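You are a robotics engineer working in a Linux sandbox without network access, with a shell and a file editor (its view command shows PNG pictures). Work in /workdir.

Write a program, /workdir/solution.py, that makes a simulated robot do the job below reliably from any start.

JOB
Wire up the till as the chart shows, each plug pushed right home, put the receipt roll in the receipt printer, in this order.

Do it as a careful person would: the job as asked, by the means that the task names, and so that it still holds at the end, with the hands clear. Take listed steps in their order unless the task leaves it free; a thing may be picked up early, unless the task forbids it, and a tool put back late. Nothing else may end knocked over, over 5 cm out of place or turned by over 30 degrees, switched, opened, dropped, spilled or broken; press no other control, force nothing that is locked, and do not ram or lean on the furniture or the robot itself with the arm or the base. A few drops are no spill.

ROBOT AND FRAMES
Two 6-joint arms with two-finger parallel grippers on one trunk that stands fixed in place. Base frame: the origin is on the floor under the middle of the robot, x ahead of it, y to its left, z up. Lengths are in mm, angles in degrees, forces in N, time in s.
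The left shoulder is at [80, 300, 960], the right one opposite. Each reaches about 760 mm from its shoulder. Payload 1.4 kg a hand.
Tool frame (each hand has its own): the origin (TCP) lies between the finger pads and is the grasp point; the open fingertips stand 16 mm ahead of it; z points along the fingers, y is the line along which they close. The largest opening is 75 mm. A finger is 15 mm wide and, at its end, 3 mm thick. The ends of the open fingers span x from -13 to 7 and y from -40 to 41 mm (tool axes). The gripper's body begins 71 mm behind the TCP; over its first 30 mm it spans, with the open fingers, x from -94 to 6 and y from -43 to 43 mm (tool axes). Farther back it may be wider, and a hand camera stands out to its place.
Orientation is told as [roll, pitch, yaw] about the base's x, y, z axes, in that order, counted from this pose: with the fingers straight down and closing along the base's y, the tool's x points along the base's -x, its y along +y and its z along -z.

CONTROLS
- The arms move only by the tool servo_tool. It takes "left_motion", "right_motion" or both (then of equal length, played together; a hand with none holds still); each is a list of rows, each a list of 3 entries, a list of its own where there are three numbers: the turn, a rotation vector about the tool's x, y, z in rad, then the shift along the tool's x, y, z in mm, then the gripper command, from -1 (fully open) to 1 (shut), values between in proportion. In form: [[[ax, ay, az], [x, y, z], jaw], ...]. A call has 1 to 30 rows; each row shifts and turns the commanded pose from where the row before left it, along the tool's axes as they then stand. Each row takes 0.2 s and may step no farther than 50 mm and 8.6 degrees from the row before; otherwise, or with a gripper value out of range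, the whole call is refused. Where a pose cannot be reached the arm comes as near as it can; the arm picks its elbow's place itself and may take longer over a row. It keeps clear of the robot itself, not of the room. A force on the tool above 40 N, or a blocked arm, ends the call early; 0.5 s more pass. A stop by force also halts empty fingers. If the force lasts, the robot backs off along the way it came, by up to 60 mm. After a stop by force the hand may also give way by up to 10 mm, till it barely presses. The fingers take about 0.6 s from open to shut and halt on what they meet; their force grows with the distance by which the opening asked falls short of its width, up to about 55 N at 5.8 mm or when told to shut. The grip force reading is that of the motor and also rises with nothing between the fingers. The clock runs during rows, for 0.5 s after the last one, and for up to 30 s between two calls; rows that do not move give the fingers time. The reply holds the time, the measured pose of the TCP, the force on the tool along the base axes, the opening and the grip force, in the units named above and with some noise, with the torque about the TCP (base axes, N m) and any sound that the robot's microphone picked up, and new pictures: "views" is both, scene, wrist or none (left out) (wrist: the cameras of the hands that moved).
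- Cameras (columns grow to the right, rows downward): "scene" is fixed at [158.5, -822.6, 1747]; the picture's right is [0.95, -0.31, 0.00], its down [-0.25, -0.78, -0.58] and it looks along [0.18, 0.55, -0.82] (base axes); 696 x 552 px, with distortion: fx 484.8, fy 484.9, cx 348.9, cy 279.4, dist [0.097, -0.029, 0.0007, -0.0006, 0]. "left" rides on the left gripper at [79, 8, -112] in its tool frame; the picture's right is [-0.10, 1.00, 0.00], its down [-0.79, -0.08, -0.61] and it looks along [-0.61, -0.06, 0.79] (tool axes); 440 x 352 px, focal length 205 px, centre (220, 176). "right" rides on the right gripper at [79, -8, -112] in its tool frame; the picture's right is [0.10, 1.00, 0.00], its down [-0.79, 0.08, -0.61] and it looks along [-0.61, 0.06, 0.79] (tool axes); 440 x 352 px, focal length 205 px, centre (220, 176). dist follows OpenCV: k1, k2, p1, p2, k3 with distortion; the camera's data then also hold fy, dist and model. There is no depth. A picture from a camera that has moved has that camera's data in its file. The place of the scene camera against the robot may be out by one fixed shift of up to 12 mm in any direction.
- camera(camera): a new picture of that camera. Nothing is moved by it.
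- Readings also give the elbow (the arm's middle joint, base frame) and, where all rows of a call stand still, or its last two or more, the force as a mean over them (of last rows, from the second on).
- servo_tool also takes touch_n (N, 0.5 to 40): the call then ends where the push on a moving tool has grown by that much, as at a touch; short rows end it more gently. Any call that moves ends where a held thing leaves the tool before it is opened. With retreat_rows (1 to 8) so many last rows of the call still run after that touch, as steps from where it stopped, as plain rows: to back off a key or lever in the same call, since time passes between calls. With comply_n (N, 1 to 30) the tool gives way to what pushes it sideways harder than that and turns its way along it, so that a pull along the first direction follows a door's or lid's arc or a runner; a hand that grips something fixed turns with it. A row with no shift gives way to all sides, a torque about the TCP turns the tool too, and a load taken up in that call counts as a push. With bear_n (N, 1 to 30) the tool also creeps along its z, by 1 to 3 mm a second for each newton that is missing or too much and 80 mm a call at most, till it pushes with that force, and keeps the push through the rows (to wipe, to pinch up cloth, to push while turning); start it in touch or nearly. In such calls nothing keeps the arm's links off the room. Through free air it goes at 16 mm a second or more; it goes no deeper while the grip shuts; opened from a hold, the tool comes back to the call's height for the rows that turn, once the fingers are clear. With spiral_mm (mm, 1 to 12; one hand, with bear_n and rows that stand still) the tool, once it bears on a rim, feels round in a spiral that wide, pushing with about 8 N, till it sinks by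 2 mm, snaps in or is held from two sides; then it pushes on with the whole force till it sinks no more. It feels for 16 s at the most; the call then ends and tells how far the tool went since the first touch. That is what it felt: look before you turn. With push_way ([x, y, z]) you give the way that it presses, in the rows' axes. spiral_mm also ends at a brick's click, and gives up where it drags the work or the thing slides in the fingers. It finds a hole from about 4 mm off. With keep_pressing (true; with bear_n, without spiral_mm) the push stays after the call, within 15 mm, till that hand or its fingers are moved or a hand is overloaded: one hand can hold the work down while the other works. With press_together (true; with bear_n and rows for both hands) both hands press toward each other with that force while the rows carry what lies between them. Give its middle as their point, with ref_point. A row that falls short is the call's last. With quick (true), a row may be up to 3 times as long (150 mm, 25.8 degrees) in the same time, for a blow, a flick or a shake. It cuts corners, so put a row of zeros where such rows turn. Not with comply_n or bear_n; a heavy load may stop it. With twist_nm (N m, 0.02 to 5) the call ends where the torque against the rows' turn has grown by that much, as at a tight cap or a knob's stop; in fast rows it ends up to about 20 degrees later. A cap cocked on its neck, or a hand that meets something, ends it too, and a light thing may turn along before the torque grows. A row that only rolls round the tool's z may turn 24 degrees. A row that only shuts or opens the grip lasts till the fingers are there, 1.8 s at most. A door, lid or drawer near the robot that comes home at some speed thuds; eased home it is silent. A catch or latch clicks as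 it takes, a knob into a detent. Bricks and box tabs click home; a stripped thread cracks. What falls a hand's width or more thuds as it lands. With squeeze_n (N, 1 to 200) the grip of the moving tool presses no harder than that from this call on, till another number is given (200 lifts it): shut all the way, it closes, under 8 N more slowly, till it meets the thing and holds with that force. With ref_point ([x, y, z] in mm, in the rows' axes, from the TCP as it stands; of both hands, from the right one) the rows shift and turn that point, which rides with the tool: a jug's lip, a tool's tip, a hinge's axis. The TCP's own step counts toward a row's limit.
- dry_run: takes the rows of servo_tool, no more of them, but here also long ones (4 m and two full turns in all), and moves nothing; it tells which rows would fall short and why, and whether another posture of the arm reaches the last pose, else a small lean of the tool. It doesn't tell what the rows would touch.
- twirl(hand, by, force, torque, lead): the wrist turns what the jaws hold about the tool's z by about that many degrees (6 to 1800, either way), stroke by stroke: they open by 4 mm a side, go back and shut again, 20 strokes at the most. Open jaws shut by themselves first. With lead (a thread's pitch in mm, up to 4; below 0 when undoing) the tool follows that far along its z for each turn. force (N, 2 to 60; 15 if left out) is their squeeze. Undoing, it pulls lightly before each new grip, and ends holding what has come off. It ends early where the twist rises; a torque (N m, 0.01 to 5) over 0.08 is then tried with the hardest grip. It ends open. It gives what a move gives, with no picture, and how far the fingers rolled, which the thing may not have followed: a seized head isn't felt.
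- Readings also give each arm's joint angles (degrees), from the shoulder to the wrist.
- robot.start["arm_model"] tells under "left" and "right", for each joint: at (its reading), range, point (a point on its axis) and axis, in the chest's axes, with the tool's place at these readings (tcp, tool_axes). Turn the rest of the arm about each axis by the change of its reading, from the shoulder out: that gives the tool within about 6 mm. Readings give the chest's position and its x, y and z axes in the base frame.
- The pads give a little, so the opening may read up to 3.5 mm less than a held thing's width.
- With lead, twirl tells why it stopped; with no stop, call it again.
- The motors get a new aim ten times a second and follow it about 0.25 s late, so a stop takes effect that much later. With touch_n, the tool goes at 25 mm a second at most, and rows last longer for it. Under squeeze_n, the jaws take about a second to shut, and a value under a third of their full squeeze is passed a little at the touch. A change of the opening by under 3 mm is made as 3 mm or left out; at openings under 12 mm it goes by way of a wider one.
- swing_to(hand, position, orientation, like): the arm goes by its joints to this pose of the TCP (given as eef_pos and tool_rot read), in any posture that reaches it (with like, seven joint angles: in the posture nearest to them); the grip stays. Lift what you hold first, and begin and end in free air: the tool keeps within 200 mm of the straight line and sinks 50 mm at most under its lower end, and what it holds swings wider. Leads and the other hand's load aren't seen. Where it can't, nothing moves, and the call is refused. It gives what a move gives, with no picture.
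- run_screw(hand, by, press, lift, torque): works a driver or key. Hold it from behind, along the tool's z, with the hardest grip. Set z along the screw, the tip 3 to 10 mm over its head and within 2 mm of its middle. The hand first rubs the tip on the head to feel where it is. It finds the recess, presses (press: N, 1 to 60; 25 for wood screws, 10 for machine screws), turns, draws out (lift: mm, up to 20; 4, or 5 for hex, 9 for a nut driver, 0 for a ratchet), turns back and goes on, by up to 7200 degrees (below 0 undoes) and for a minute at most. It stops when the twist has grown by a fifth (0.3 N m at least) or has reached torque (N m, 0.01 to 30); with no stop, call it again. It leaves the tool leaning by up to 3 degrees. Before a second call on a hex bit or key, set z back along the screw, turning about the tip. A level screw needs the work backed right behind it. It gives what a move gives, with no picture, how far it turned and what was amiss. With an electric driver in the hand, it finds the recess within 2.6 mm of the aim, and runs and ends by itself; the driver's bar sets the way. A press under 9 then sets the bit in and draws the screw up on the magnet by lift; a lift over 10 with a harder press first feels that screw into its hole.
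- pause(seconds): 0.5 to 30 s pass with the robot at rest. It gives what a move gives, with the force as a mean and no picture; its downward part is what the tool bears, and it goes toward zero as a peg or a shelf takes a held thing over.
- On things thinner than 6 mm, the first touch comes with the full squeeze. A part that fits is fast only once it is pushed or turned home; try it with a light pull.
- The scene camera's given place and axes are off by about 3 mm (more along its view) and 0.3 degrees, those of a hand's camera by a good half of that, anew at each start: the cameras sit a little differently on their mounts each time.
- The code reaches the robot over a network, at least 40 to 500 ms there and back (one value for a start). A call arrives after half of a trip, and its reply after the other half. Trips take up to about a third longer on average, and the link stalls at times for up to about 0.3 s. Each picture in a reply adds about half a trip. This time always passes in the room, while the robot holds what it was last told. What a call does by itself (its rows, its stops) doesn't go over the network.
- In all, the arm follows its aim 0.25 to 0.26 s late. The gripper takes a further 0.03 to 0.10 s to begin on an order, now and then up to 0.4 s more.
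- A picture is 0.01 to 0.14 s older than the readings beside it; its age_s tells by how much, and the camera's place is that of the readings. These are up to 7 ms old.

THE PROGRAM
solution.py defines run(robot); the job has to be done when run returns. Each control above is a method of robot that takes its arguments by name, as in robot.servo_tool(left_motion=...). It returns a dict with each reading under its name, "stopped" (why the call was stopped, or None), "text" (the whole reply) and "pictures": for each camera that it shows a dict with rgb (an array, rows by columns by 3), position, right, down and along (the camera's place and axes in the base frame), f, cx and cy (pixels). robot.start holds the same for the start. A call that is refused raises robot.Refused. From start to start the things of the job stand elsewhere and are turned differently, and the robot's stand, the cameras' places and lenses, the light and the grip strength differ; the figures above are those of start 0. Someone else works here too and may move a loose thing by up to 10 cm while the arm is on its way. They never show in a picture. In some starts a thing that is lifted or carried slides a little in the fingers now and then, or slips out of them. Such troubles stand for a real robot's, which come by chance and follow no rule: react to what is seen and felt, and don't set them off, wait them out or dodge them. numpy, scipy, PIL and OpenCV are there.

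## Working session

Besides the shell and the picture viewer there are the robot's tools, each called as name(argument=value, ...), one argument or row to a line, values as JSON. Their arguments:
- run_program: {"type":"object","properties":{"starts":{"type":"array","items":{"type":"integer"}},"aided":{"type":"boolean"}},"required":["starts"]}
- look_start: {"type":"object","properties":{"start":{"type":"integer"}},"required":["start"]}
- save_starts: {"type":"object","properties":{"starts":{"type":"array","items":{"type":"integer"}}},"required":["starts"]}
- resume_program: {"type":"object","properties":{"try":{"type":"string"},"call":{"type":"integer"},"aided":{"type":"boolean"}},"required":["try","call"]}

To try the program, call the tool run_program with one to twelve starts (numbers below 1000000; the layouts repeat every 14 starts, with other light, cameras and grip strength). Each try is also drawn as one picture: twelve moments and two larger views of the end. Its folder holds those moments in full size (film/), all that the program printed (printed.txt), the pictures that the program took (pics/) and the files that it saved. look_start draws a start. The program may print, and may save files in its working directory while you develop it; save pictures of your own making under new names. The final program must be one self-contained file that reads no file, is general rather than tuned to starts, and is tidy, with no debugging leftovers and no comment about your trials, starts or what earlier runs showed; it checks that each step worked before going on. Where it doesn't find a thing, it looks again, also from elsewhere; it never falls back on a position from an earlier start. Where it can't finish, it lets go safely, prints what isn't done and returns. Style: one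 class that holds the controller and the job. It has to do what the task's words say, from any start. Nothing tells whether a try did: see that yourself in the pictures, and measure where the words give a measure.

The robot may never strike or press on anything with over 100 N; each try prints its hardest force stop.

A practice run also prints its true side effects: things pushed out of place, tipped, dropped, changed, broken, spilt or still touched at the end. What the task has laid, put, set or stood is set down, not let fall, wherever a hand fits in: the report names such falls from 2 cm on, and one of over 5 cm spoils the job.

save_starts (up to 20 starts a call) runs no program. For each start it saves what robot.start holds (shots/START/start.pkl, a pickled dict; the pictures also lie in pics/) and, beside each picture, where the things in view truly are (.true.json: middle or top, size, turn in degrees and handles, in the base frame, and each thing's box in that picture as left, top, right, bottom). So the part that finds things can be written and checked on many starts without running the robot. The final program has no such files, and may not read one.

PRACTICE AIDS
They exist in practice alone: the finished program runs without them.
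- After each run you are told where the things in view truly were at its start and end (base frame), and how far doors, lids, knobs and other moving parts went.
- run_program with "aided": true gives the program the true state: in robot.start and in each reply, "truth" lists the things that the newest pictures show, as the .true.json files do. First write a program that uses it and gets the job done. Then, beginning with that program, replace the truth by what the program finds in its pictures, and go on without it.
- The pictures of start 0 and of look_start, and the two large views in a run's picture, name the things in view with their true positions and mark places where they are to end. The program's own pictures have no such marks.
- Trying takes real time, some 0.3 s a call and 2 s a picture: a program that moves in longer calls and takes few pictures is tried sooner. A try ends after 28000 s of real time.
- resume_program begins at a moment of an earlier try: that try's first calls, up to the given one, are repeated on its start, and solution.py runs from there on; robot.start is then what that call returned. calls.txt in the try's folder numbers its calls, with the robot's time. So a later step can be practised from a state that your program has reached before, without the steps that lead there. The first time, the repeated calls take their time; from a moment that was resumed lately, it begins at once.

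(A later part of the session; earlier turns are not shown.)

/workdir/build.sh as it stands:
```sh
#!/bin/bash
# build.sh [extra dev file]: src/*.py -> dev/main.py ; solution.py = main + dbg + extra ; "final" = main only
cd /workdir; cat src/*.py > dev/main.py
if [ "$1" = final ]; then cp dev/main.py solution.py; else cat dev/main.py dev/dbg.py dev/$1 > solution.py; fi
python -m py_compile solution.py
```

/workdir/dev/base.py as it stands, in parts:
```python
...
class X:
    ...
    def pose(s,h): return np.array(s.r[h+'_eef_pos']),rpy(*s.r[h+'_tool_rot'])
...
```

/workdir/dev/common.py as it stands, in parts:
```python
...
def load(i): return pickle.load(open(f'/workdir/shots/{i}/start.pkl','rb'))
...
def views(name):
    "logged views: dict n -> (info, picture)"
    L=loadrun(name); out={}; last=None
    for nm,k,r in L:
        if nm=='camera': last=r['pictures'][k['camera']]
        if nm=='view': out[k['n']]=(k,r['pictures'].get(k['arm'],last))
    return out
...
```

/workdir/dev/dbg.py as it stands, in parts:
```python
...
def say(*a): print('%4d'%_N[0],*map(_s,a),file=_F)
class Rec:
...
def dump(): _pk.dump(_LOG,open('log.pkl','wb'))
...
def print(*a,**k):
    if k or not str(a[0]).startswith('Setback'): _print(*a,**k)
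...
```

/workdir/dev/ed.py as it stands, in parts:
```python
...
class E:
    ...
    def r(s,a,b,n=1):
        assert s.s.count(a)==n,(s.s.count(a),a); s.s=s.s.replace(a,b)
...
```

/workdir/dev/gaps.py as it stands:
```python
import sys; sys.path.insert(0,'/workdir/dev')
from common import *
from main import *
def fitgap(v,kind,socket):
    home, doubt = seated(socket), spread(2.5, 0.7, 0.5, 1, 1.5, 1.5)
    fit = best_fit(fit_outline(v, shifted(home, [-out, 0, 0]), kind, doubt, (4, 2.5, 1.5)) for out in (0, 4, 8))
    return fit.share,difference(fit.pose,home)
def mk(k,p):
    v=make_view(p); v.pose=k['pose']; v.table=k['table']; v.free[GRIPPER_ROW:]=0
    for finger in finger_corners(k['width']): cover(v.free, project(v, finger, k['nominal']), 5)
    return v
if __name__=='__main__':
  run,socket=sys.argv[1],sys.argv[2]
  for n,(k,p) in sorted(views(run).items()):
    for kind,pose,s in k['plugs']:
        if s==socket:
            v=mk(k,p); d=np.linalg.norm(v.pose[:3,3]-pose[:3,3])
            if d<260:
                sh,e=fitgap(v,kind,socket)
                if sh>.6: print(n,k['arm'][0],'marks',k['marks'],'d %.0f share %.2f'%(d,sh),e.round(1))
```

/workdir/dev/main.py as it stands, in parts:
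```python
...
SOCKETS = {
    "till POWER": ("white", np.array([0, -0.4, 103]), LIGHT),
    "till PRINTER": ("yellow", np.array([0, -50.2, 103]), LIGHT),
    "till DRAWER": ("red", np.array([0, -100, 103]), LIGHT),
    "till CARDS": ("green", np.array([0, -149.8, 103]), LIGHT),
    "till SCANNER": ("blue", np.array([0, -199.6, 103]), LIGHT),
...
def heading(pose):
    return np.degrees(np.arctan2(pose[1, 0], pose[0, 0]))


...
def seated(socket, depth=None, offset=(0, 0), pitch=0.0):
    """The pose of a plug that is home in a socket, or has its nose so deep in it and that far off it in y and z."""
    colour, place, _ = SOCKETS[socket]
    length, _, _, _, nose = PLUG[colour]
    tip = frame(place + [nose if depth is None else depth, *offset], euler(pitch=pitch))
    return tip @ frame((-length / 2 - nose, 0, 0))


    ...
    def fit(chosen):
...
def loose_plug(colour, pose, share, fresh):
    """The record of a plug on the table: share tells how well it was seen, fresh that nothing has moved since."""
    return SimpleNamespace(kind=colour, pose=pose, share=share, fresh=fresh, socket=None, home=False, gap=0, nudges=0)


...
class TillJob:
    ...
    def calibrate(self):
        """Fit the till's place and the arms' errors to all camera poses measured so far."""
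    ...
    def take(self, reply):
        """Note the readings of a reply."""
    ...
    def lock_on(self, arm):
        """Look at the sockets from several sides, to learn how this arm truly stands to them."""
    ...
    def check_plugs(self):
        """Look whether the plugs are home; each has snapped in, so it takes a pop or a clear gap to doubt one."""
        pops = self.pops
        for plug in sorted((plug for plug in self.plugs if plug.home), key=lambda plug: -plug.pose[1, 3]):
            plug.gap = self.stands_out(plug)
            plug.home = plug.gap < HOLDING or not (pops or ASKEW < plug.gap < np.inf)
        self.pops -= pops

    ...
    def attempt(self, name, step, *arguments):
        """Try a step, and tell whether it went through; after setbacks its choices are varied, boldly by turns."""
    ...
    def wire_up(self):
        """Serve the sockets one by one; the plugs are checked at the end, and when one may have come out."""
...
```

```bash
cd /workdir/dev && cat > yaws.py <<'EOF'
import sys,glob,os; sys.path.insert(0,'/workdir/dev')
from gaps import *
for run in sys.argv[1:]:
    V=views(run); lines=[l.split() for l in open('/workdir/runs/%s/dbg.txt'%run) if '  out ' in l]
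    out=[]
    for l in lines[-10:]:
        n=int(l[0]); s=' '.join(l[2:-2]); 
        if n not in V: continue
        k,p=V[n]; sh,e=fitgap(mk(k,p),SOCKETS[s][0],s)
        if abs(e[5])>1.3 or abs(e[1])>.8 or e[0]<-.5: out.append('%s x%.1f y%.1f yaw%.1f'%(s,e[0],e[1],e[5]))
    print(run,'; '.join(out))
EOF
OMP_NUM_THREADS=1 python yaws.py $(ls ../runs | grep -E "^05[24]_") 2>&1 | head -40
```

```text
052_start274 cash drawer x-0.2 y3.0 yaw-0.0
052_start276 till POWER x-0.7 y0.4 yaw0.1; scanner x-0.8 y-0.0 yaw0.2
052_start277 cash drawer x-0.1 y2.4 yaw-0.0
052_start278 till POWER x-0.8 y0.2 yaw0.2
052_start279 till POWER x-0.5 y0.1 yaw0.1; cash drawer x0.0 y2.4 yaw-0.3; scanner x-0.9 y0.1 yaw-0.1
052_start280 scanner x-1.3 y-0.2 yaw-0.3
052_start281 scanner x-1.2 y-0.2 yaw0.2
052_start282 cash drawer x-0.6 y2.5 yaw0.1; scanner x-0.9 y-0.1 yaw0.3
052_start283 till PRINTER x-1.9 y1.6 yaw-2.9; till PRINTER x-1.6 y1.7 yaw-3.0; cash drawer x-0.5 y-0.3 yaw-0.1; scanner x-1.3 y0.2 yaw0.1
052_start284 cash drawer x-0.1 y3.1 yaw-0.2
052_start285 power supply x-0.0 y-1.1 yaw2.0
052_start286 receipt printer x-0.1 y-0.9 yaw1.1; till POWER x-4.1 y0.0 yaw-0.0; till POWER x-0.7 y-0.4 yaw-0.1
054_start290 scanner x-0.6 y-0.1 yaw-0.4
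054_start291 cash drawer x-0.2 y2.8 yaw0.2; scanner x-0.9 y-0.2 yaw1.0; scanner x-0.7 y-0.0 yaw-0.3
054_start292 
054_start293 till POWER x-0.6 y0.3 yaw-0.3; cash drawer x-0.1 y2.1 yaw0.2; scanner x-0.7 y-0.2 yaw-0.5
054_start294 cash drawer x0.0 y2.5 yaw0.1
054_start295 
054_start296 till POWER x-0.6 y0.0 yaw0.4; cash drawer x-0.1 y2.6 yaw-0.2; scanner x-1.1 y-0.0 yaw0.1; scanner x-0.9 y0.8 yaw0.9
054_start297 scanner x-0.9 y-0.1 yaw-0.0; scanner x-0.6 y0.3 yaw0.1
054_start298 till POWER x-6.3 y0.2 yaw-0.4; till POWER x-9.5 y0.4 yaw0.2; card reader x-0.6 y0.2 yaw0.4; scanner x-0.5 y-0.1 yaw-0.2
054_start299 power supply x-0.1 y-1.2 yaw2.0; cash drawer x-0.1 y2.5 yaw-0.2
054_start300 till SCANNER x-0.7 y-0.2 yaw-0.0; scanner x-0.6 y-0.2 yaw-0.2
054_start301 cash drawer x0.1 y3.1 yaw-0.0; scanner x-1.5 y-0.2 yaw-0.2; scanner x-0.7 y0.2 yaw0.2
```

```bash
cd /workdir && python - <<'EOF'
import sys; sys.path.insert(0,'/workdir/dev')
from ed import *
with E('src/d_plugs.py') as e:
    e.r('''    """How far a plug stands out of its socket in a view; infinite if it is not seen there."""''',
        '''    """How far a plug stands out of its socket in a view; infinite if it is not seen there.

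    A plug can stand askew only as far as it is out, and its heading is easier to see than its depth."""''')
    e.r('''    return home[0, 3] - fit.pose[0, 3] if fit.share > 0.4 else np.inf''',
        '''    skew = abs(heading(fit.pose)) * (fit.share > 0.7)
    return max(home[0, 3] - fit.pose[0, 3], 0.55 * skew) if fit.share > 0.4 else np.inf''')
EOF
grep -n "def heading" -A4 src/*.py; grep -n "def seated" -A8 src/*.py; cat dev/x_firm.py; grep -n " 28[0-9] \|^28[0-9]" runs/054_start299/calls.txt | head
```

```text
src/a_model.py:115:def heading(pose):
src/a_model.py-116-    return np.degrees(np.arctan2(pose[1, 0], pose[0, 0]))
src/a_model.py-117-
src/a_model.py-118-
src/a_model.py-119-def distance(pose, other):
src/a_model.py:282:def seated(socket, depth=None, offset=(0, 0), pitch=0.0):
src/a_model.py-283-    """The pose of a plug that is home in a socket, or has its nose so deep in it and that far off it in y and z."""
src/a_model.py-284-    colour, place, _ = SOCKETS[socket]
src/a_model.py-285-    length, _, _, _, nose = PLUG[colour]
src/a_model.py-286-    tip = frame(place + [nose if depth is None else depth, *offset], euler(pitch=pitch))
src/a_model.py-287-    return tip @ frame((-length / 2 - nose, 0, 0))
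src/a_model.py-288-
src/a_model.py-289-
src/a_model.py-290-def loop_of(colour):

def run(robot):
    j=TillJob.__new__(TillJob); vars(j).update(_pk.load(open('/workdir/runs/052_start283/state_%s.pkl'%STATE,'rb')))
    j.robot=Rec(robot); j.take(robot.start)
    for a in j.arms:
        a.held=None; a.opening=round(a.width); j.restart_aim(a)
    j.arms[0].parked=True; j.arms[0].rest=j.arms[0].joints; j.arms[1].parked=False
    j.plugs=[]
    for s in SOCKETS:
        p=loose_plug(SOCKETS[s][0],seated(s),1,False); p.socket=s; p.home=True; j.plugs.append(p)
    j.wire_up()
    for p in j.plugs:   # exercise the push on every plug
        j.attempt('gap',j.firm_up,p)
    j.wire_up()
    for arm in j.arms: j.attempt('park',j.park,arm)
    say('END',dict(j.setbacks)); dump()
STATE=161
280:280 902.3 s servo_tool
281:281 904.8 s servo_tool
282:282 907.5 s servo_tool
283:283 911.8 s servo_tool
284:284 915.7 s servo_tool
285:285 916.9 s servo_tool
286:286 920.5 s servo_tool
287:287 921.8 s servo_tool
288:288 926.9 s servo_tool
289:289 932.5 s servo_tool
```

```bash
cd /workdir && ls dev | tr '\n' ' '; cat dev/common.py | head -50; ls runs/054_start299/pics | head -5
```

```text
D.pkl avg.py b2.sh b3.sh ba.pkl ba0.py ba1.py base.py bay.py bias.py body.py body2.py body3.py boxes.py brief.sh calls.py common.py dbg.py dims.py direct.py ed.py elb.py elb2.py est9.py exp.py fake.py ff.py fp1.py fr.py g9.py gaps.py gm.py h1.py h2.py held.py heldfit.py hits.py ins.sh jump.py kfit.py kin.py l9.py lay.py lay2.py lays.py lays3.py lays9.py links.py litter.py lo1.py m10.py m11.py m9.py m9b.py m9c.py main.py meet.py miss.py multi.py none.py odd.sh offl.py offs.py ori.py p9.py p9b.py pecks.py pickfit.py plug0.py plug1.py q9.py r9.py replay.py rollfit.py rough.py shares.py show.py side.py sightb.py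 sights.pkl sightset.py slab.py slab2.py slide.py spot1.py st.py stiff.py t1.py t2.py t3.py t4.py t5.py t6.py t7.py tcpx.py tips.py track0.py trunk.pkl trunk.py trunkfit.py unused.py w9.py walk.py wr1.py wr2.py x9a.py x_blue.py x_cap.py x_firm.py x_four.py x_lay9.py x_rake.py yaws.py import cv2, numpy as np, pickle, json
from scipy.spatial.transform import Rotation as Rot
def load(i): return pickle.load(open(f'/workdir/shots/{i}/start.pkl','rb'))
def proj(p,P):
    P=np.asarray(P,float); d=P-p['position']
    z=d@p['along']; x=d@p['right']/z; y=d@p['down']/z
    if 'dist' in p:
        k1,k2,p1,p2,k3=p['dist'][:5]; r=x*x+y*y; g=1+k1*r+k2*r*r+k3*r**3
        x,y=x*g+2*p1*x*y+p2*(r+2*x*x), y*g+p1*(r+2*y*y)+2*p2*x*y
    return np.stack([p['cx']+p['f']*x,p['cy']+p.get('fy',p['f'])*y],-1)
def ortho(p,z,xr=(200,900),yr=(-750,700),s=1.0):
    X,Y=np.meshgrid(np.arange(xr[1],xr[0],-s),np.arange(yr[1],yr[0],-s),indexing='ij')
    uv=proj(p,np.stack([X,Y,np.full_like(X,z)],-1).astype(float)).astype(np.float32)
    return cv2.remap(p['rgb'],uv[...,0],uv[...,1],cv2.INTER_CUBIC)
def save(n,im): cv2.imwrite(f'/workdir/pics/{n}.png',np.ascontiguousarray(im[...,::-1]) if im.ndim==3 else im)
def grid(ims,n):
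    ims=list(ims)
    while len(ims)%n: ims.append(np.zeros_like(ims[0]))
    return np.vstack([np.hstack(ims[i:i+n]) for i in range(0,len(ims),n)])
def truth(i):
    T={}
    for c in ['scene','left','right']:
        for t in json.load(open(f'/workdir/shots/{i}/pics/000_{c}.true.json'))['things']: T[(t['name'],tuple(t['centre']))]=t
    return list(T.values())
def station(i):
    "pose of frame with roll at (-50,+325)"
    t=[t for t in truth(i%14) if t['name']=='receipt roll'][0]
    R=Rot.from_euler('z',t['yaw'],degrees=True).as_matrix()
    return np.array([*t['centre'][:2],740.])-R@[-50,325,0],R
def sortho(p,st,z,xr=(-300,450),yr=(-650,500),s=1.0):
    X,Y=np.meshgrid(np.arange(xr[1],xr[0],-s),np.arange(yr[1],yr[0],-s),indexing='ij')
    uv=proj(p,np.stack([X,Y,np.full_like(X,z)],-1).astype(float)@st[1].T+st[0]).astype(np.float32)
    return cv2.remap(p['rgb'],uv[...,0],uv[...,1],cv2.INTER_CUBIC)
def face(p,st,x=0,yr=(-430,290),zr=(-10,150),s=0.5):
    Z,Y=np.meshgrid(np.arange(zr[1],zr[0],-s),np.arange(yr[1],yr[0],-s),indexing='ij')
    uv=proj(p,np.stack([np.full_like(Y,x),Y,Z],-1).astype(float)@st[1].T+st[0]).astype(np.float32)
    return cv2.remap(p['rgb'],uv[...,0],uv[...,1],cv2.INTER_CUBIC)
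def loadrun(name):
    return pickle.load(open(f'/workdir/runs/{name}/log.pkl','rb'))
def true_station(i):
    o,S=station(i); T=np.eye(4); T[:3,:3]=S; T[:3,3]=o+S@[-4.2,0,0]; return T
np.set_printoptions(precision=2,suppress=True,linewidth=200)
def views(name):
    "logged views: dict n -> (info, picture)"
    L=loadrun(name); out={}; last=None
    for nm,k,r in L:
        if nm=='camera': last=r['pictures'][k['camera']]
        if nm=='view': out[k['n']]=(k,r['pictures'].get(k['arm'],last))
    return out
def crop(im,box=(150,100,290,200),z=3,gain=1.0,text=None):
000_left.json
000_left.png
000_right.json
000_right.png
000_scene.json
```

```bash
cd /workdir && grep -n "def __init__" -A45 src/e_core.py | head -90
```

```text
62:    def __init__(self, robot):
63-        self.robot, self.reply = robot, robot.start
64-        self.pops = 0  # how often a plug was heard to come out unmeant, since they were last checked
65-        self.arms = [self.make_arm(name, first) for name, first in (("left", 6), ("right", 21))]
66-        self.take(robot.start)
67-        for arm in self.arms:
68-            arm.aim = arm.rest = arm.joints
69-        self.rough = self.till = np.eye(4)  # the till in the base frame: first guess and best estimate
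70-        self.errors, self.fixes, self.fit = np.zeros(len(ERROR_SPREAD)), [], None
71-        self.order, self.plugs, self.roll, self.roll_loaded = list(ORDER), [], None, False
72-        self.setbacks, self.boldness, self.dice = Counter(), 0, np.random.default_rng(0)
73-        self.litter = {kind: np.zeros(TABLE_GRID.shape[:2], np.float32) for kind in (*PAINT, "felt")}
74-        self.litter["edge"] = (TABLE_GRID[..., 0] < TABLE_FRONT + 2).astype(np.float32)  # a finger would catch on it
75-
76-    def make_arm(self, name, first):
77-        start = self.robot.start
78-        model, chest = start["arm_model"][name], np.array(start["chest position"])
79-        axes, limits = np.array(model["axis"])[JOINTS], np.array(model["range"])[JOINTS].T
80-        limits[0, 2] = max(limits[0, 2], 10)  # the elbow is never quite stretched
81-        tool = frame(model["tcp"] + chest, Rotation.from_matrix(np.transpose(model["tool_axes"])).as_matrix())
82-        arm = SimpleNamespace(
83-            name=name, side=1 if name == "left" else -1, axes=axes / np.linalg.norm(axes, axis=1)[:, None],
84-            points=np.array(model["point"])[JOINTS] + chest, zero=np.array(model["at"])[JOINTS],
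85-            limits=limits, tool=tool, joints=np.array(start[name + "_joint angles"])[JOINTS],
86-            errors=slice(first, first + 15), travel=0.0, opening=FULL_OPENING, width=FULL_OPENING, held=None,
87-            table=np.array([-0.2, 0.15]), ready=False, parked=False)
88-        arm.mount = inverse(tool_reading(start, name)) @ make_view(start["pictures"][name]).pose
89-        return arm
90-
91-    def other(self, arm):
92-        return self.arms[arm is self.arms[0]]
93-
94-    # ------------------------------------------------------------ where the hands truly are
95-
96-    def model(self, arm, joints, drift=0):
97-        """The hand's and its camera's pose, and how the camera's changes with the errors and the joints."""
98-        offsets, stand, mount = np.split(self.errors[arm.errors], [6, 9])
99-        tool, jacobian = forward(arm, joints + offsets + drift)
100-        hand = inverse(self.till) @ shifted(tool, stand)
101-        camera = hand @ nudged(arm.mount, mount)
102-
103-        def at_camera(axes, pivot):
104-            change = np.kron(np.eye(2), axes)
105-            change[:3, 3:] = np.radians(np.cross(axes.T, camera[:3, 3] - pivot)).T
106-            return change
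107-
```

```bash
cd /workdir && cat > dev/x_end.py <<'EOF'

def run(robot):
    L=_pk.load(open('/workdir/runs/%s/log.pkl'%RUN,'rb'))
    r=Rec(robot); now=r.start; r.start=L[0][2]
    j=TillJob(r); j.take(now)
    j.rough=j.till=[k for n,k,_ in L if n=='view'][-1]['till']
    for a in j.arms:
        a.held=None; a.opening=round(a.width); a.aim=a.rest=a.joints
    for s in SOCKETS:
        p=loose_plug(SOCKETS[s][0],seated(s),1,False); p.socket=s; p.home=True; j.plugs.append(p)
    for a in j.arms[::-1]: j.lock_on(a)
    j.wire_up()
    while not j.roll_loaded and j.setbacks['roll']<3: j.attempt('roll',j.load_roll)
    j.check_plugs()
    for arm in j.arms*2: j.attempt('park',j.park,arm)
    say('END',dict(j.setbacks)); dump()
RUN='054_start299'
EOF
./build.sh x_end.py
```

```text
(no output)
```

resume_program(
  try="054_start299",
  call=283,
)

```text
start 299: the program ran to its end; ended at 956 s after 16 calls; force stops 0; side effects: none; picture: runs/055_start299/film.png
truly, at the start (base frame, mm): white lead middle [315.0, 7.0, 743.0]; white plug middle [318.0, -167.0, 746.0], turned -179.0 degrees; white plug middle [311.0, 181.0, 746.0], turned 1.0 degrees; yellow lead middle [408.0, 86.0, 743.0]; yellow plug middle [438.0, -87.0, 747.0], turned -170.0 degrees; yellow plug middle [379.0, 259.0, 747.0], turned 10.0 degrees; red lead middle [429.0, -407.0, 744.0]; red plug middle [400.0, -234.0, 747.0], turned 9.0 degrees; red plug middle [454.0, -580.0, 747.0], turned -174.0 degrees; green lead middle [309.0, -409.0, 743.0]; green plug middle [296.0, -236.0, 745.0], turned 4.0 degrees; green plug middle [322.0, -582.0, 745.0], turned -176.0 degrees; blue lead middle [433.0, -424.0, 743.0]; blue plug middle [464.0, -253.0, 745.0], turned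 -10.0 degrees; blue plug middle [401.0, -594.0, 745.0], turned 169.0 degrees; receipt roll middle [450.0, 225.0, 769.0], turned 0.0 degrees
truly, at the end (base frame, mm): white lead middle [410.0, 16.0, 797.0]; white plug middle [478.0, -100.0, 843.0], turned -90.0 degrees; white plug middle [477.0, 134.0, 770.0], turned -87.0 degrees; yellow lead middle [397.0, -54.0, 795.0]; yellow plug middle [480.0, 30.0, 780.0], turned -90.0 degrees; yellow plug middle [481.0, -150.0, 843.0], turned -90.0 degrees; red lead middle [387.0, -221.0, 792.0]; red plug middle [481.0, -200.0, 843.0], turned -90.0 degrees; red plug middle [481.0, -260.0, 780.0], turned -90.0 degrees; green lead middle [398.0, -315.0, 787.0]; green plug middle [479.0, -250.0, 843.0], turned -90.0 degrees; green plug middle [478.0, -405.0, 780.0], turned -90.0 degrees; blue lead middle [413.0, -398.0, 788.0]; blue plug middle [479.0, -300.0, 843.0], turned -90.0 degrees; blue plug middle [478.0, -515.0, 780.0], turned -90.0 degrees; receipt printer top [550.0, 30.0, 780.0], turned -90.0 degrees
```

```bash
cd /workdir && cut -c1-200 runs/055_start299/dbg.txt | head -40; cat runs/055_start299/printed.txt | head; grep -n "def lock_on" -B1 -A3 src/f_job.py | head
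```

```text
   2   look r marks 0 [-134.3 -203.5 171.3 -0.2 -29.0 0.7] corr [-0.1 -0.0 -0.0]
   4   look r marks 0 [-194.0 -204.0 176.3 -0.5 -39.8 0.5] corr [-0.1 -0.1 -0.2]
   6   look r marks 0 [-175.0 -302.3 168.0 0.5 -43.1 15.0] corr [0.1 -0.2 0.1]
   8   look l marks 0 [-132.5 58.4 174.5 0.2 -29.8 -0.1] corr [0.0 -0.1 -0.0]
  10   look l marks 0 [-196.8 58.3 172.5 0.1 -39.6 -0.5] corr [-0.0 -0.0 -0.1]
  12   look l marks 0 [-172.8 -39.3 177.2 -0.0 -44.6 15.1] corr [-0.1 -0.1 -0.0]
  14   look l marks 0 [-230.7 1.3 146.2 1.0 -49.8 -10.8] corr [-0.1 -0.1 -0.0]
  14 SETBACK roll : the roll is not in the printer [2.1, 3.6]
  14 SETBACK roll : the roll is not in the printer [2.1, 3.6]
  14 SETBACK roll : the roll is not in the printer [2.1, 3.6]
  16 END {'roll': 3}
18-
19:    def lock_on(self, arm):
20-        """Look at the sockets from several sides, to learn how this arm truly stands to them."""
21-        middle = np.clip(0.6 * self.hand(arm)[1, 3] - 20, -200, 60)
22-        arm.opening, seen = 3, 0
```

```bash
cd /workdir && sed -n 107,200p src/e_core.py
```

```text
        by_joints = at_camera(self.till[:3, :3].T, hand[:3, 3]) @ jacobian
        by_errors = np.zeros((6, len(self.errors)))
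        by_errors[:, :6] = -at_camera(self.till[:3, :3].T, 0)
        by_errors[:, arm.errors] = np.hstack([by_joints, -by_errors[:, :3], np.kron(np.eye(2), hand[:3, :3])])
        return hand, camera, by_errors, by_joints

    def likeness(self, arm, joints, travel):
        """Covariance of the joints' leftover error in this posture with that at each fix."""
        apart = np.linalg.norm([fix.joints - joints for fix in self.fixes], axis=1)
        since = np.abs([fix.travel - travel for fix in self.fixes])
        return ([fix.arm is arm for fix in self.fixes]
                * (DRIFT ** 2 * np.exp(-(apart / 50) ** 2 / 2) + PLAY ** 2 * np.exp(-since / 15)))

    def calibrate(self):
        """Fit the till's place and the arms' errors to all camera poses measured so far."""
        self.fixes = self.fixes[-120:]
        likeness = np.kron([self.likeness(fix.arm, fix.joints, fix.travel) for fix in self.fixes], np.ones((6, 6)))
        for _ in range(3 if len(self.fixes) < 12 else 1):
            _, cameras, by_errors, by_joints = zip(*(self.model(fix.arm, fix.joints) for fix in self.fixes))
            misses = np.concatenate([difference(fix.pose, camera) for fix, camera in zip(self.fixes, cameras)])
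            by_errors, by_joints = np.vstack(by_errors), np.vstack(by_joints)
            trust = np.linalg.inv((by_errors * ERROR_SPREAD ** 2) @ by_errors.T + likeness * (by_joints @ by_joints.T)
                                  + block_diag(*(fix.noise for fix in self.fixes)))
            weights = trust @ (misses + by_errors @ self.errors)
            self.errors = ERROR_SPREAD ** 2 * (weights @ by_errors)
            self.till = nudged(self.rough, self.errors[:6])
        self.fit = SimpleNamespace(by_errors=by_errors, by_joints=by_joints, trust=trust, weights=weights)

    def drift(self, arm, joints):
        if not self.fixes:
            return np.zeros(6)
        travel = arm.travel + np.linalg.norm(joints - arm.joints)
        return np.repeat(self.likeness(arm, joints, travel), 6) * self.fit.weights @ self.fit.by_joints

    def hand(self, arm, joints=None):
        joints = arm.joints if joints is None else joints
        return self.model(arm, joints, self.drift(arm, joints))[0]

    def joints_for(self, arm, pose, near=None, spare=SPARE):
        """The joint readings at which the hand is truly at this pose, or None if it is out of reach."""
        offsets, stand, _ = np.split(self.errors[arm.errors], [6, 9])
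        goal, (low, high) = shifted(self.till @ pose, -stand), arm.limits + np.multiply([[1], [-1]], spare)
        if near is None:
            wrist = carry(goal, [-43, 0, -240]) - arm.points[0]
            swing = -arm.side * np.degrees(np.arctan2(wrist[1], wrist[0]))
            near = np.clip([swing, 25, 90, 30, 90, 0] - offsets, low, high)
        limits = offsets + [np.minimum(low, near - 1), np.maximum(high, near + 1)]
        joints, miss = solve_joints(arm, goal, near + offsets, limits)
        return None if miss > 0.5 else joints - offsets - self.drift(arm, joints - offsets)

    def look(self, arm):
        """Take a picture with a hand's camera; the sockets in it improve the calibration."""
        self.drive(arm, [], still=1, views="wrist")
        view = make_view(self.reply["pictures"][arm.name])
        _, view.pose, by_errors, by_joints = self.model(arm, arm.joints, self.drift(arm, arm.joints))
        view.table = arm.table
        if arm.held and not arm.held.known:
            self.sight_held(view, arm.held)
        self.mask_gripper(view, arm)
        unmarked = view.free.copy()
        for thing in filter(None, self.plugs + [self.roll]):
            pose = view.pose @ thing.in_camera if thing is arm.held else thing.pose
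            if carry(inverse(view.pose), pose[:3, 3])[2] > 60:
                for part in parts_of(thing.kind):
                    cover(view.free, project(view, carry(pose, part)), 1 if thing is arm.held else 2)
        covariance = ((by_errors * ERROR_SPREAD ** 2) @ by_errors.T + (DRIFT ** 2 + PLAY ** 2) * by_joints @ by_joints.T
                      + spread(0.3, 0.3, 0.3, 0.1, 0.1, 0.1))
        if self.fixes:
            shared = ((by_errors * ERROR_SPREAD ** 2) @ self.fit.by_errors.T
                      + by_joints @ self.fit.by_joints.T * np.repeat(self.likeness(arm, arm.joints, arm.travel), 6))
            covariance -= shared @ self.fit.trust @ shared.T
        view.marks, pose, noise = track(view, covariance)
        if view.marks:
            self.fixes.append(SimpleNamespace(arm=arm, joints=arm.joints, travel=arm.travel,
                                              pose=pose, noise=noise, marks=view.marks))
            self.calibrate()
            view.pose = self.model(arm, arm.joints, self.drift(arm, arm.joints))[1]
        view.free = unmarked
        hue = table_hue(view)
        view.table = arm.table = arm.table if hue is None else hue
        return view

    @staticmethod
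    def sight_held(view, thing):
        """Measure how a thing sits in the fingers, as the median of its last three sightings."""
        view.free[GRIPPER_ROW:] = 0
        loose = spread(4, 2, 4, 0.5, 0.5, 0.5) if thing.kind == "roll" else spread(1, 3, 3, 0.5, 5, 0.5)
        gripped = view.pose @ thing.gripped
        fit = best_fit(fit_outline(view, gripped @ frame(shift), thing.kind, loose, (6, 3, 2, 1.5), TINT_AT_SOCKETS)
                       for shift in ((0, 0, 0), (0, -3, 0), (0, 3, 0), (0, 0, -4), (0, 0, 4)))
        if fit.share > 0.4:
            thing.sightings.append(difference(inverse(gripped) @ fit.pose, np.eye(4)))
        if thing.sightings:
```

```bash
cd /workdir && cat > dev/x_end.py <<'EOF'

def run(robot):
    L=_pk.load(open('/workdir/runs/%s/log.pkl'%RUN,'rb'))
    r=Rec(robot); now=r.start; r.start=L[0][2]
    j=TillJob(r); j.take(now)
    V=[k for n,k,_ in L if n=='view' and k['n']<=CALL]
    j.rough=j.till=V[0]['till']
    A={a.name:a for a in j.arms}
    for k in V:
        a=A[k['arm']]; a.travel=k['travel']+100
        if k['fix']: j.fixes.append(SimpleNamespace(arm=a,joints=k['joints'],travel=k['travel'],pose=k['fix'][0],noise=k['fix'][1],marks=k['marks']))
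    for _ in range(4): j.calibrate()
    for a in j.arms:
        a.held=None; a.opening=round(a.width); a.aim=a.rest=a.joints; a.ready=True
    j.arms[0].parked=True
    for s in SOCKETS:
        p=loose_plug(SOCKETS[s][0],seated(s),1,False); p.socket=s; p.home=True; j.plugs.append(p)
    j.wire_up()
    while not j.roll_loaded and j.setbacks['roll']<3: j.attempt('roll',j.load_roll)
    j.check_plugs()
    for arm in j.arms*2: j.attempt('park',j.park,arm)
    say('END',dict(j.setbacks)); dump()
RUN='054_start299'; CALL=283
EOF
./build.sh x_end.py
```

```text
(no output)
```

resume_program(
  try="054_start299",
  call=283,
)

```text
start 299: the program ran to its end; ended at 1224 s after 116 calls; force stops 0; side effects: none; picture: runs/056_start299/film.png
truly, at the start (base frame, mm): white lead middle [315.0, 7.0, 743.0]; white plug middle [318.0, -167.0, 746.0], turned -179.0 degrees; white plug middle [311.0, 181.0, 746.0], turned 1.0 degrees; yellow lead middle [408.0, 86.0, 743.0]; yellow plug middle [438.0, -87.0, 747.0], turned -170.0 degrees; yellow plug middle [379.0, 259.0, 747.0], turned 10.0 degrees; red lead middle [429.0, -407.0, 744.0]; red plug middle [400.0, -234.0, 747.0], turned 9.0 degrees; red plug middle [454.0, -580.0, 747.0], turned -174.0 degrees; green lead middle [309.0, -409.0, 743.0]; green plug middle [296.0, -236.0, 745.0], turned 4.0 degrees; green plug middle [322.0, -582.0, 745.0], turned -176.0 degrees; blue lead middle [433.0, -424.0, 743.0]; blue plug middle [464.0, -253.0, 745.0], turned -10.0 degrees; blue plug middle [401.0, -594.0, 745.0], turned 169.0 degrees; receipt roll middle [450.0, 225.0, 769.0], turned 0.0 degrees
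truly, at the end (base frame, mm): white lead middle [413.0, 18.0, 798.0]; white plug middle [478.0, -100.0, 843.0], turned -90.0 degrees; white plug middle [479.0, 135.0, 770.0], turned -90.0 degrees; yellow lead middle [397.0, -54.0, 795.0]; yellow plug middle [480.0, 30.0, 780.0], turned -90.0 degrees; yellow plug middle [481.0, -150.0, 843.0], turned -90.0 degrees; red lead middle [387.0, -221.0, 792.0]; red plug middle [481.0, -200.0, 843.0], turned -90.0 degrees; red plug middle [481.0, -260.0, 780.0], turned -90.0 degrees; green lead middle [398.0, -315.0, 787.0]; green plug middle [479.0, -250.0, 843.0], turned -90.0 degrees; green plug middle [478.0, -405.0, 780.0], turned -90.0 degrees; blue lead middle [413.0, -398.0, 788.0]; blue plug middle [479.0, -300.0, 843.0], turned -90.0 degrees; blue plug middle [478.0, -515.0, 780.0], turned -90.0 degrees; receipt roll middle [552.0, 32.0, 804.0], turned 0.0 degrees
```

```bash
cd /workdir && grep -v "  look" runs/056_start299/dbg.txt | cut -c1-160 | head -70
```

```text
   3   out power supply 1.30 0.95
   5   out power supply 1.03 0.98
   7   out power supply 1.41 0.97
   9   out receipt printer 0.12 1.00
  12   out till POWER 0.09 0.97
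  14   out till PRINTER 0.28 1.00
  16   out till DRAWER 1.24 0.97
  18   out till DRAWER 0.35 1.00
  20   out till CARDS 0.12 1.00
  22   out cash drawer 0.20 1.00
  24   out till SCANNER 0.41 1.00
  26   out card reader 0.31 1.00
  28   out scanner 0.93 0.88
  30   out scanner 0.40 0.84
  30 !! firm_up power supply 1.03
  30 WORK gap : l white (-17 235 30 / 0) (t43 l0 k0 r22 s-3 u0)
  40   picked w 12.00 prior [7.9 -0.0 -6.0 0.4 -3.9 0.0]
  41   press 8 [11.6 1.5 0.2]
  42   press 15 [12.1 1.8 -0.1]
  43   press 21 [12.1 1.7 0.1]
  44   press 25 [12.0 1.8 -0.1]
  48   out power supply 0.39 1.00
  50   out receipt printer 0.11 1.00
  53   out till POWER 0.11 1.00
  55   out till PRINTER 0.23 1.00
  57   out till DRAWER 0.32 1.00
  59   out till CARDS 0.40 1.00
  61   out cash drawer 0.21 1.00
  63   out till SCANNER 0.44 1.00
  65   out card reader 0.29 1.00
  67   out scanner 1.49 0.95
  69   out scanner 0.25 0.91
  71   table roll None
  73   table roll (-47 322 34 / -0)
  73 WORK roll (-47 322 34 / -0)
  82   picked w 57.00
  92 BAY ok 0.65
  94   out power supply 0.13 1.00
  96   out receipt printer 0.17 1.00
  99   out till POWER 0.13 1.00
 101   out till PRINTER 0.25 1.00
 103   out till DRAWER 0.11 1.00
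 105   out till CARDS 0.29 1.00
 107   out cash drawer 0.04 1.00
 109   out till SCANNER 0.21 1.00
 111   out card reader 0.23 1.00
 113   out scanner 1.24 0.76
 115   out scanner 0.29 0.96
 116 END {}
```

```bash
cd /workdir && grep -n -B8 -A8 "stopped" runs/053_start283/dbg.txt | cut -c1-220 | head -70; grep -n "^HOLDS" -B3 -A8 src/*.py | cut -c1-170
```

```text
124- 180   press 21 [15.0 1.5 -0.3]
125- 181   press 25 [15.2 1.0 -0.5]
126- 183 !! firm_up cash drawer 0.50
127- 183 SETBACK gap : the plug in the cash drawer socket cannot be gripped [29.1, 30.0]
128- 183 !! firm_up card reader 0.05
129- 183 WORK gap : r green (-16 -305 40 / 0) (t48.5 l0 k0 r22 s-3 u0)
130- 186   look r marks 7 [-67.7 -306.0 113.2 0.6 -48.2 -0.6] corr [0.1 0.6 -0.0]
131- 189   look r marks 3 [-20.0 -306.0 66.4 0.4 -48.2 -0.8] corr [-0.1 0.6 -0.6]
132: 190 !! ['stopped in row 6 (right hand): the force on the tool passed its limit at 40 N (the readings are from after the stop); the commanded pose is now the measured one']
133: 190 SETBACK gap : the arm was stopped (stopped in row 6 (right hand): the force on the tool passed its limit at 40 N (the readings are from after the stop); the commanded pose is now the measured one) [29.1, 39.1]
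134- 190 !! firm_up scanner 0.53
135- 190 WORK gap : r blue (-16 -415 40 / 0) (t43 l0 k0 r22 s-10 u0)
136- 192   look r marks 4 [-74.4 -416.5 119.5 0.5 -42.6 -0.7] corr [0.3 0.9 -0.1]
137- 195   look r marks 2 [-32.2 -415.4 70.1 0.3 -42.7 -1.4] corr [0.2 0.6 -0.4]
138- 198   picked w 15.80 prior [15.8 -0.0 -5.7 0.1 -4.0 0.0]
139- 199   press 8 [6.5 0.8 1.8]
140- 200   press 15 [6.8 1.0 2.0]
141- 201   press 21 [7.0 0.9 1.7]
src/e_core.py-25-
src/e_core.py-26-# Ways to hold a plug for a socket, as (tilt, lean, slide). A later group serves where the arm can use none before it:
src/e_core.py-27-# a very steep one for a socket close to the trunk, leaning ones for a socket far to the side.
src/e_core.py:28:HOLDS = [[*product((43, 48.5, 35), [0], (-3, -7, -10, 1)), (27, 0, -10), (27, 0, -13), (20, 0, -13)],
src/e_core.py-29-         [(14, 0, -15)],
src/e_core.py-30-         [*product((48.5, 55), (30, -30), (-3, -7))]]
src/e_core.py-31-BY_THE_CORD = -45  # the slide of a grip on the cord behind a plug
src/e_core.py-32-
src/e_core.py-33-
src/e_core.py-34-class Setback(Exception):
src/e_core.py-35-    """A step did not work."""
src/e_core.py-36-
```

```bash
cd /workdir && sed -n 200,470p src/e_core.py
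```

```text
        if thing.sightings:
            thing.in_camera = thing.gripped @ nudged(np.eye(4), np.median(thing.sightings[-3:], 0))

    @staticmethod
    def mask_gripper(view, arm):
        """Mask the fingers; a thing between them tells more closely where they are."""
        view.free[GRIPPER_ROW:] = 0
        middle, margin = ((arm.mount @ arm.held.in_camera)[1, 3], 2) if arm.held else (0, 5)
        for finger in finger_corners(arm.width):
            cover(view.free, project(view, finger + [0, middle, 0], arm.mount), margin)

    def in_hand(self, arm):
        """The pose of the held thing in the tool frame."""
        return nudged(arm.mount, self.errors[arm.errors][9:]) @ arm.held.in_camera

    # ------------------------------------------------------------ moving

    def take(self, reply):
        """Note the readings of a reply."""
        self.reply = reply
        self.pops += "heard: pop" in reply["text"]
        for arm in self.arms:
            rounded = np.array(reply[arm.name + "_joint angles"])[JOINTS]
            joints = solve_joints(arm, tool_reading(reply, arm.name), rounded)[0]
            arm.travel += max(0.0, np.linalg.norm(joints - arm.joints) - 0.15)
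            arm.joints, arm.width = joints, reply[arm.name + "_width"]

    def drive(self, arm, aims, still=STILL, **options):
        """Lead the joints' aims through these values; False if the robot stopped on the way."""
        jaw, rows, aims = 1 - 2 * arm.opening / FULL_OPENING, [], list(aims) or [arm.aim]
        pose = forward(arm, arm.aim)[0]
        for aim in aims + aims[-1:] * (still - 1):
            for step in between(pose, forward(arm, aim)[0], 45, 8):
                move, pose = inverse(pose) @ step, step
                rows.append([turn_vector(move[:3, :3]).tolist(), move[:3, 3].tolist(), jaw])
        arm.aim = aims[-1]
        for first in range(0, len(rows), 30):
            try:
                self.take(self.robot.servo_tool(**{arm.name + "_motion": rows[first:first + 30]}, **options))
            except self.robot.Refused as refusal:
                arm.aim = arm.joints
                raise Setback(f"a move was refused ({refusal})") from refusal
            if self.reply["stopped"] or "commanded pose" in self.reply["text"] or "out of reach" in self.reply["text"]:
                self.restart_aim(arm)
                break
        if arm.held and arm.width < arm.held.width - 4:
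            raise Setback(f"the {arm.held.kind} slipped out of the fingers")
        return arm.aim is aims[-1]

    def restart_aim(self, arm):
        """After a call that ended early, make the arm's aim the pose where it stands."""
        ending = self.reply
        if "commanded pose" not in ending["text"]:
            with suppress(self.robot.Refused):
                self.take(self.robot.swing_to(hand=arm.name, position=ending[arm.name + "_eef_pos"],
                                              orientation=ending[arm.name + "_tool_rot"],
                                              like=ending[arm.name + "_joint angles"]))
        arm.aim, self.reply = arm.joints, ending

    def follow(self, arm, poses, pace=30.0):
        """Move the hand through these poses at pace mm a row, leading each joint by its slack.

        Where a joint lands short, its aim is taken to lie a little short too."""
        pose, joints, lead, aims = self.hand(arm), arm.joints, np.clip(arm.aim - arm.joints, -SLACK, SLACK), []
        for goal in poses:
            for pose in between(pose, goal, pace, pace / 5):
                following = self.joints_for(arm, pose, joints, 1)
                if following is None or np.abs(following - joints).max() > 30:
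                    raise Setback("a pose is out of reach")
                change, joints = following - joints, following
                lead = np.where(abs(change) > 0.03, np.sign(change) * SLACK, lead)
                aims.append(joints + lead)
        if not self.drive(arm, aims):
            raise Setback(f"the arm was stopped ({self.reply['stopped'] or 'out of reach'})")
        arm.aim = arm.aim - 0.3 * np.clip(joints - arm.joints, -2, 2) * (abs(change) > 0.2)

    def joint_step(self, arm, joints, step):
        """The change of the joints that nudges the hand by a small step."""
        jacobian = forward(arm, joints)[1]
        step = np.kron(np.eye(2), self.till[:3, :3]) @ step
        return np.linalg.solve(jacobian.T @ jacobian + 1e-3 * np.eye(6), jacobian.T @ step)

    def give(self, arm, joints, force, point):
        """How far each joint's aim has to lead for a force on a point of the tool frame."""
        tool, jacobian = forward(arm, joints)
        force = self.till[:3, :3] @ force
        load = np.r_[np.degrees(force), np.cross(tool[:3, :3] @ point, force)]
        return np.degrees(load @ jacobian / 1000 / STIFFNESS)

    def stance(self, arm, goal, way):
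        """The joints at a goal, and their change for each mm along way."""
        joints = self.joints_for(arm, goal, arm.joints, 1)
        if joints is None:
            raise Setback("a pose is out of reach")
        return joints, self.joint_step(arm, joints, np.r_[way, 0, 0, 0])

    def settle(self, arm, goal, way, within, tries, beyond=0.0, force=0.0):
        """Run up to a pose along way, again and again, until the hand lands within so many mm of it.

        Every joint arrives from the same side each time. With beyond, the run is aimed so much farther,
        to end in touch, and then leans on with the force; only the miss across the way counts."""
        for _ in range(tries):
            joints, advance = self.stance(arm, shifted(goal, way * beyond), way)
            lead = np.copysign(SLACK, advance)
            back = np.copysign(np.maximum(abs(advance) * (7 + 1.5 * beyond), 0.2), advance)
            aims = [joints - back - 1.3 * lead] * 2 + [joints - back + 0.3 * lead]
            aims += [joints + lead - back * share for share in (0.75, 0.5, 0.25, 0, 0)]
            if force:
                lean = self.give(arm, joints, force * way, tip_of(arm.held.kind, self.in_hand(arm)))
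                aims += [aims[-1] + lean / 2, aims[-1] + lean]
            if not self.drive(arm, aims):
                raise Setback(f"the arm was stopped ({self.reply['stopped'] or 'out of reach'})")
            miss = difference(goal, self.hand(arm))
            if beyond:
                miss = np.r_[miss[:3] - way * (miss[:3] @ way), 0, 0, 0]
            change = self.joint_step(arm, joints, miss)
            arm.aim = arm.aim - change / max(2, np.abs(change).max())
            if np.linalg.norm(miss) < within:
                return

    def press(self, arm, goal, force):
        """Push toward a pose with a pulse of this force, keeping the soft wrist straight."""
        size = np.linalg.norm(force)
        joints, advance = self.stance(arm, goal, force / size)
        ramp = np.r_[min(2.5, size / 4):size:4.5] / size
        lean = self.give(arm, joints, force, tip_of(arm.held.kind, self.in_hand(arm)))
        self.drive(arm, joints + np.copysign(SLACK, advance) + np.outer(np.r_[ramp, 1, 1, 1, ramp[::-1]], lean))

    def set_jaws(self, arm, opening, **options):
        """Open or shut the fingers; a stop by force halts them, and then they are told again."""
        arm.opening = opening
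        for _ in range(3):
            if self.drive(arm, [], still=6, **options):
                return

    # ------------------------------------------------------------ finding a way

    def obstacles(self, arm, with_roll=True):
        """Boxes round what this arm's hand has to keep clear of."""
        boxes = [box[:2] for box in DEVICES.values()] + BACKGROUND
        boxes += [SOCKETS[plug.socket][1] + np.array([(-42, -9, -7), (0, 9, 7)]) for plug in self.plugs if plug.socket]
        other = self.other(arm)
        bodies = [(carry(self.hand(other, other.rest), hand_balls(20)[:, :3]), 40)]
        if with_roll and self.roll and self.roll is not arm.held:
            bodies.append((carry(self.roll.pose, parts_of("roll")[0]), 1))
        return np.array(boxes + [(points.min(0) - margin, points.max(0) + margin) for points, margin in bodies])

    def clearances(self, arm, poses, opening, load=np.zeros((0, 3)), boxes=None):
        """The distance of the hand and its load from the obstacles, at each of these poses."""
        balls = np.vstack([hand_balls(opening), np.c_[load, np.zeros(len(load))]])
        boxes = self.obstacles(arm) if boxes is None else boxes
        return np.array([ball_distance(pose, balls, boxes) for pose in poses])

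    def reaches(self, arm, poses, joints=None, margin=25.0):
        """Whether the arm can pass through these poses, without a jump of its joints and with its links clear."""
        lows, highs = np.transpose([box[:2] for box in DEVICES.values()], (1, 0, 2))
        other, balls = self.other(arm), hand_balls(25)
        resting = skeleton(other, other.rest)[1].reshape(-1, 1, 1, 3)
        for pose in poses:
            before, joints = joints, self.joints_for(arm, pose, joints)
            if joints is None or (before is not None and np.abs(joints - before).max() > 30):
                return False
            tool, links = skeleton(arm, joints)
            if (box_distance(carry(pose @ inverse(tool), links[2])[:, None], lows, highs).min() < WRIST_RADIUS
                    or ball_distance(tool, balls, TRUNK) < 11 + margin / 2.5
                    or np.linalg.norm(links - resting, axis=-1).min() < ARMS_APART + margin):
                return False
        return True

    def crossings(self, arm, start, goal):
        """Ways from one pose to another: straight, by way of an easy posture, and as the joints would go."""
        middle = (start[:3, 3] + goal[:3, 3]) / 2
        ways = [[start, goal], [start, frame(middle, hand_axes(self.bearing(arm, middle), 25)), goal]]
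        ends = [self.joints_for(arm, start, arm.joints), self.joints_for(arm, goal)]
        if ends[0] is not None and ends[1] is not None:
            ways.append([start, *(self.hand(arm, joints) for joints in np.linspace(*ends, 7)[1:-1]), goal])
        return ways

    def travel(self, arm, goal, height=150.0, pull=(0, 0, 0)):
        """Take the hand to a pose by a short free way that crosses at about this height or more.

        pull shifts the top of the first rise, so that a lead in the hand stays slack."""
        start, opening = self.hand(arm), max(arm.width, arm.opening)
        load = carry(self.in_hand(arm), np.vstack(parts_of(arm.held.kind))) if arm.held else np.zeros((0, 3))
        ends = self.clearances(arm, [start, goal], opening, load)
        ways = []
        for rise, back, share in product((0, 45, 90, -25), (1000, -70, -130), (1, 0)[:1 + np.any(pull)]):
            up, over = (shifted(pose, [min(0, back - pose[0, 3]), 0, max(0, height + rise - pose[2, 3])])
                        for pose in (shifted(start, np.multiply(pull, share)), goal))
            flat = [self.joints_for(arm, pose) is None for pose in (up, over)]  # at full stretch the hand cannot rise
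            for crossing in self.crossings(arm, start if flat[0] else up, goal if flat[1] else over):
                stops = [start, *crossing, goal]
                way = [pose for a, b in zip(stops, stops[1:]) for pose in between(a, b, 30, 6)]
                drawbacks = 10 * (1 - share) + 25 * (rise < 0) + 8 * (len(crossing) > 3) + 60 * sum(flat)
                ways.append((len(way) + drawbacks, way))
        boxes, rated = self.obstacles(arm), []
        for length, way in sorted(ways, key=lambda item: item[0]):
            if rated and length > min(rated)[0]:
                break
            apart = np.linalg.norm([[pose[:3, 3] - end[:3, 3] for end in (start, goal)] for pose in way], axis=2)
            wanted = np.minimum((ends - 2 + 0.1 * apart).min(1), 18)
            lack = (wanted - self.clearances(arm, way, opening, load, boxes)).max()
            if lack < 10 and self.reaches(arm, way, arm.joints, 0):
                rated.append((length + 4 * max(lack, 0), len(rated), way))
        if not rated:
            if start[2, 3] < 230 and not arm.held:
                self.follow(arm, [shifted(start, [-15, 0, 40])], 12)
            raise Setback("there is no free way")
        arm.parked = False
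        self.follow(arm, min(rated)[2])

    def bearing(self, arm, point):
        """The direction of a point from the arm's shoulder."""
        way = point - carry(inverse(self.till), arm.points[0])
        return np.degrees(np.arctan2(way[1], way[0]))

    def park(self, arm):
        """Draw an arm back to its own side."""
        for out in (580, 460, 380, 320, 260):
            pose = inverse(self.till) @ frame((280, arm.side * out, TABLE_HEIGHT + 200), FINGERS_DOWN)
            joints = self.joints_for(arm, pose)
            if not arm.parked and joints is not None and self.clearances(arm, [pose], 20)[0] > 20:
                self.travel(arm, pose, 170)
                arm.parked, arm.rest = True, joints

    def turn_to(self, arm):
        """Make room for this arm to work; if the other cannot go back, keep clear of it where it is."""
        other = self.other(arm)
        try:
            self.park(other)
        except Setback:
            other.rest = other.joints
```

```bash
cd /workdir && sed -n 1,24p src/e_core.py && sed -n 220,236p src/d_plugs.py
```

```text
# ---------------------------------------------------------------- the robot and its job

JOINTS = [0, 1, 3, 4, 5, 6]  # the readings that belong to real joints
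SLACK = np.array([0.3, 1.05, 0.9, 0.85, 0.7, 0.68])  # degrees a joint trails its aim, through friction
STIFFNESS = np.array([80.0, 80.0, 80.0, 10.0, 10.0, 10.0])  # N m per rad
SPARE = np.array([[6, 6, 22, 6, 6, 6], [6, 6, 10, 6, 6, 6]])  # degrees that a plan keeps from the joints' limits
SIDE_PLAY = 1.5  # mm by which the hand swings on unread when an arm that reaches sideways pushes ahead
STILL = 4  # rows that let an arm come to rest
AHEAD, DOWN = np.array([1.0, 0, 0]), np.array([0, 0, -1.0])

# This order of the leads keeps each low socket free of hanging ones until it has its plug.
ORDER = ["yellow", "white", "red", "green", "blue"]
# The pushes that drive a plug home, in N: ever harder, and to one side or another to free it where it binds.
PUSHES = np.array([(8, 0, 0), (15, 0, 0), (21, 0, 0), (25, 0, -2),
                   (28, 0, -4), (29, 0, 3), (30, 3, -1), (31, -3, -1)], float)
PUSHING_ELBOW, PICKING_ELBOW = 45, 44  # degrees that the elbow has to stay bent for a push, and for a grip
HANGING = 340.0  # the height of the top of a lead whose other end just clears the table
INSPECTIONS = (0, 25), (25, 25), (-25, 25), (45, 25), (-45, 40), (-30, 50), (-60, 40)  # yaw and tilt to look at a plug
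# How far a plug may seem to stand out of its socket: if it is right home, if it still holds, and if it is only askew.
SNUG, HOLDING, ASKEW = 0.8, 1.7, 3.5
PATIENCE = 15  # setbacks at one step before it is given up

# How the hand is turned against a thing, how much wider the fingers stand than it, and where on it they land.
Grip = namedtuple("Grip", "tilt lean skew room slide lift")
    plugs = [(colour, fit_lying(view, guess, colour, (0, 90)))
             for colour in PAINT for guess in plug_blobs(paints[colour], colour)]
    return shown, paints, [(colour, fit) for colour, fit in plugs if fit.share > 0.5]


def gap_of(view, plug):
    """How far a plug stands out of its socket in a view; infinite if it is not seen there.

    A plug can stand askew only as far as it is out, and its heading is easier to see than its depth."""
    home, doubt = seated(plug.socket), spread(2.5, 0.7, 0.5, 1, 1.5, 1.5)
    fit = best_fit(fit_outline(view, shifted(home, [-out, 0, 0]), plug.kind, doubt, (4, 2.5, 1.5))
                   for out in (0, 4, 8))
    skew = abs(heading(fit.pose)) * (fit.share > 0.7)
    return max(home[0, 3] - fit.pose[0, 3], 0.55 * skew) if fit.share > 0.4 else np.inf
```

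```bash
cd /workdir && python - <<'EOF'
import sys; sys.path.insert(0,'/workdir/dev')
from ed import *
with E('src/d_plugs.py') as e:
    e.r('''    skew = abs(heading(fit.pose)) * (fit.share > 0.7)
    return max(home[0, 3] - fit.pose[0, 3], 0.55 * skew) if fit.share > 0.4 else np.inf''',
'''    by_heading = 0.6 * abs(heading(fit.pose)) if fit.share > 0.7 else 0
    return max(home[0, 3] - fit.pose[0, 3], by_heading) if fit.share > 0.4 else np.inf''')
EOF
./build.sh none.py; cp -r src src_v10
```

```text
(no output)
```

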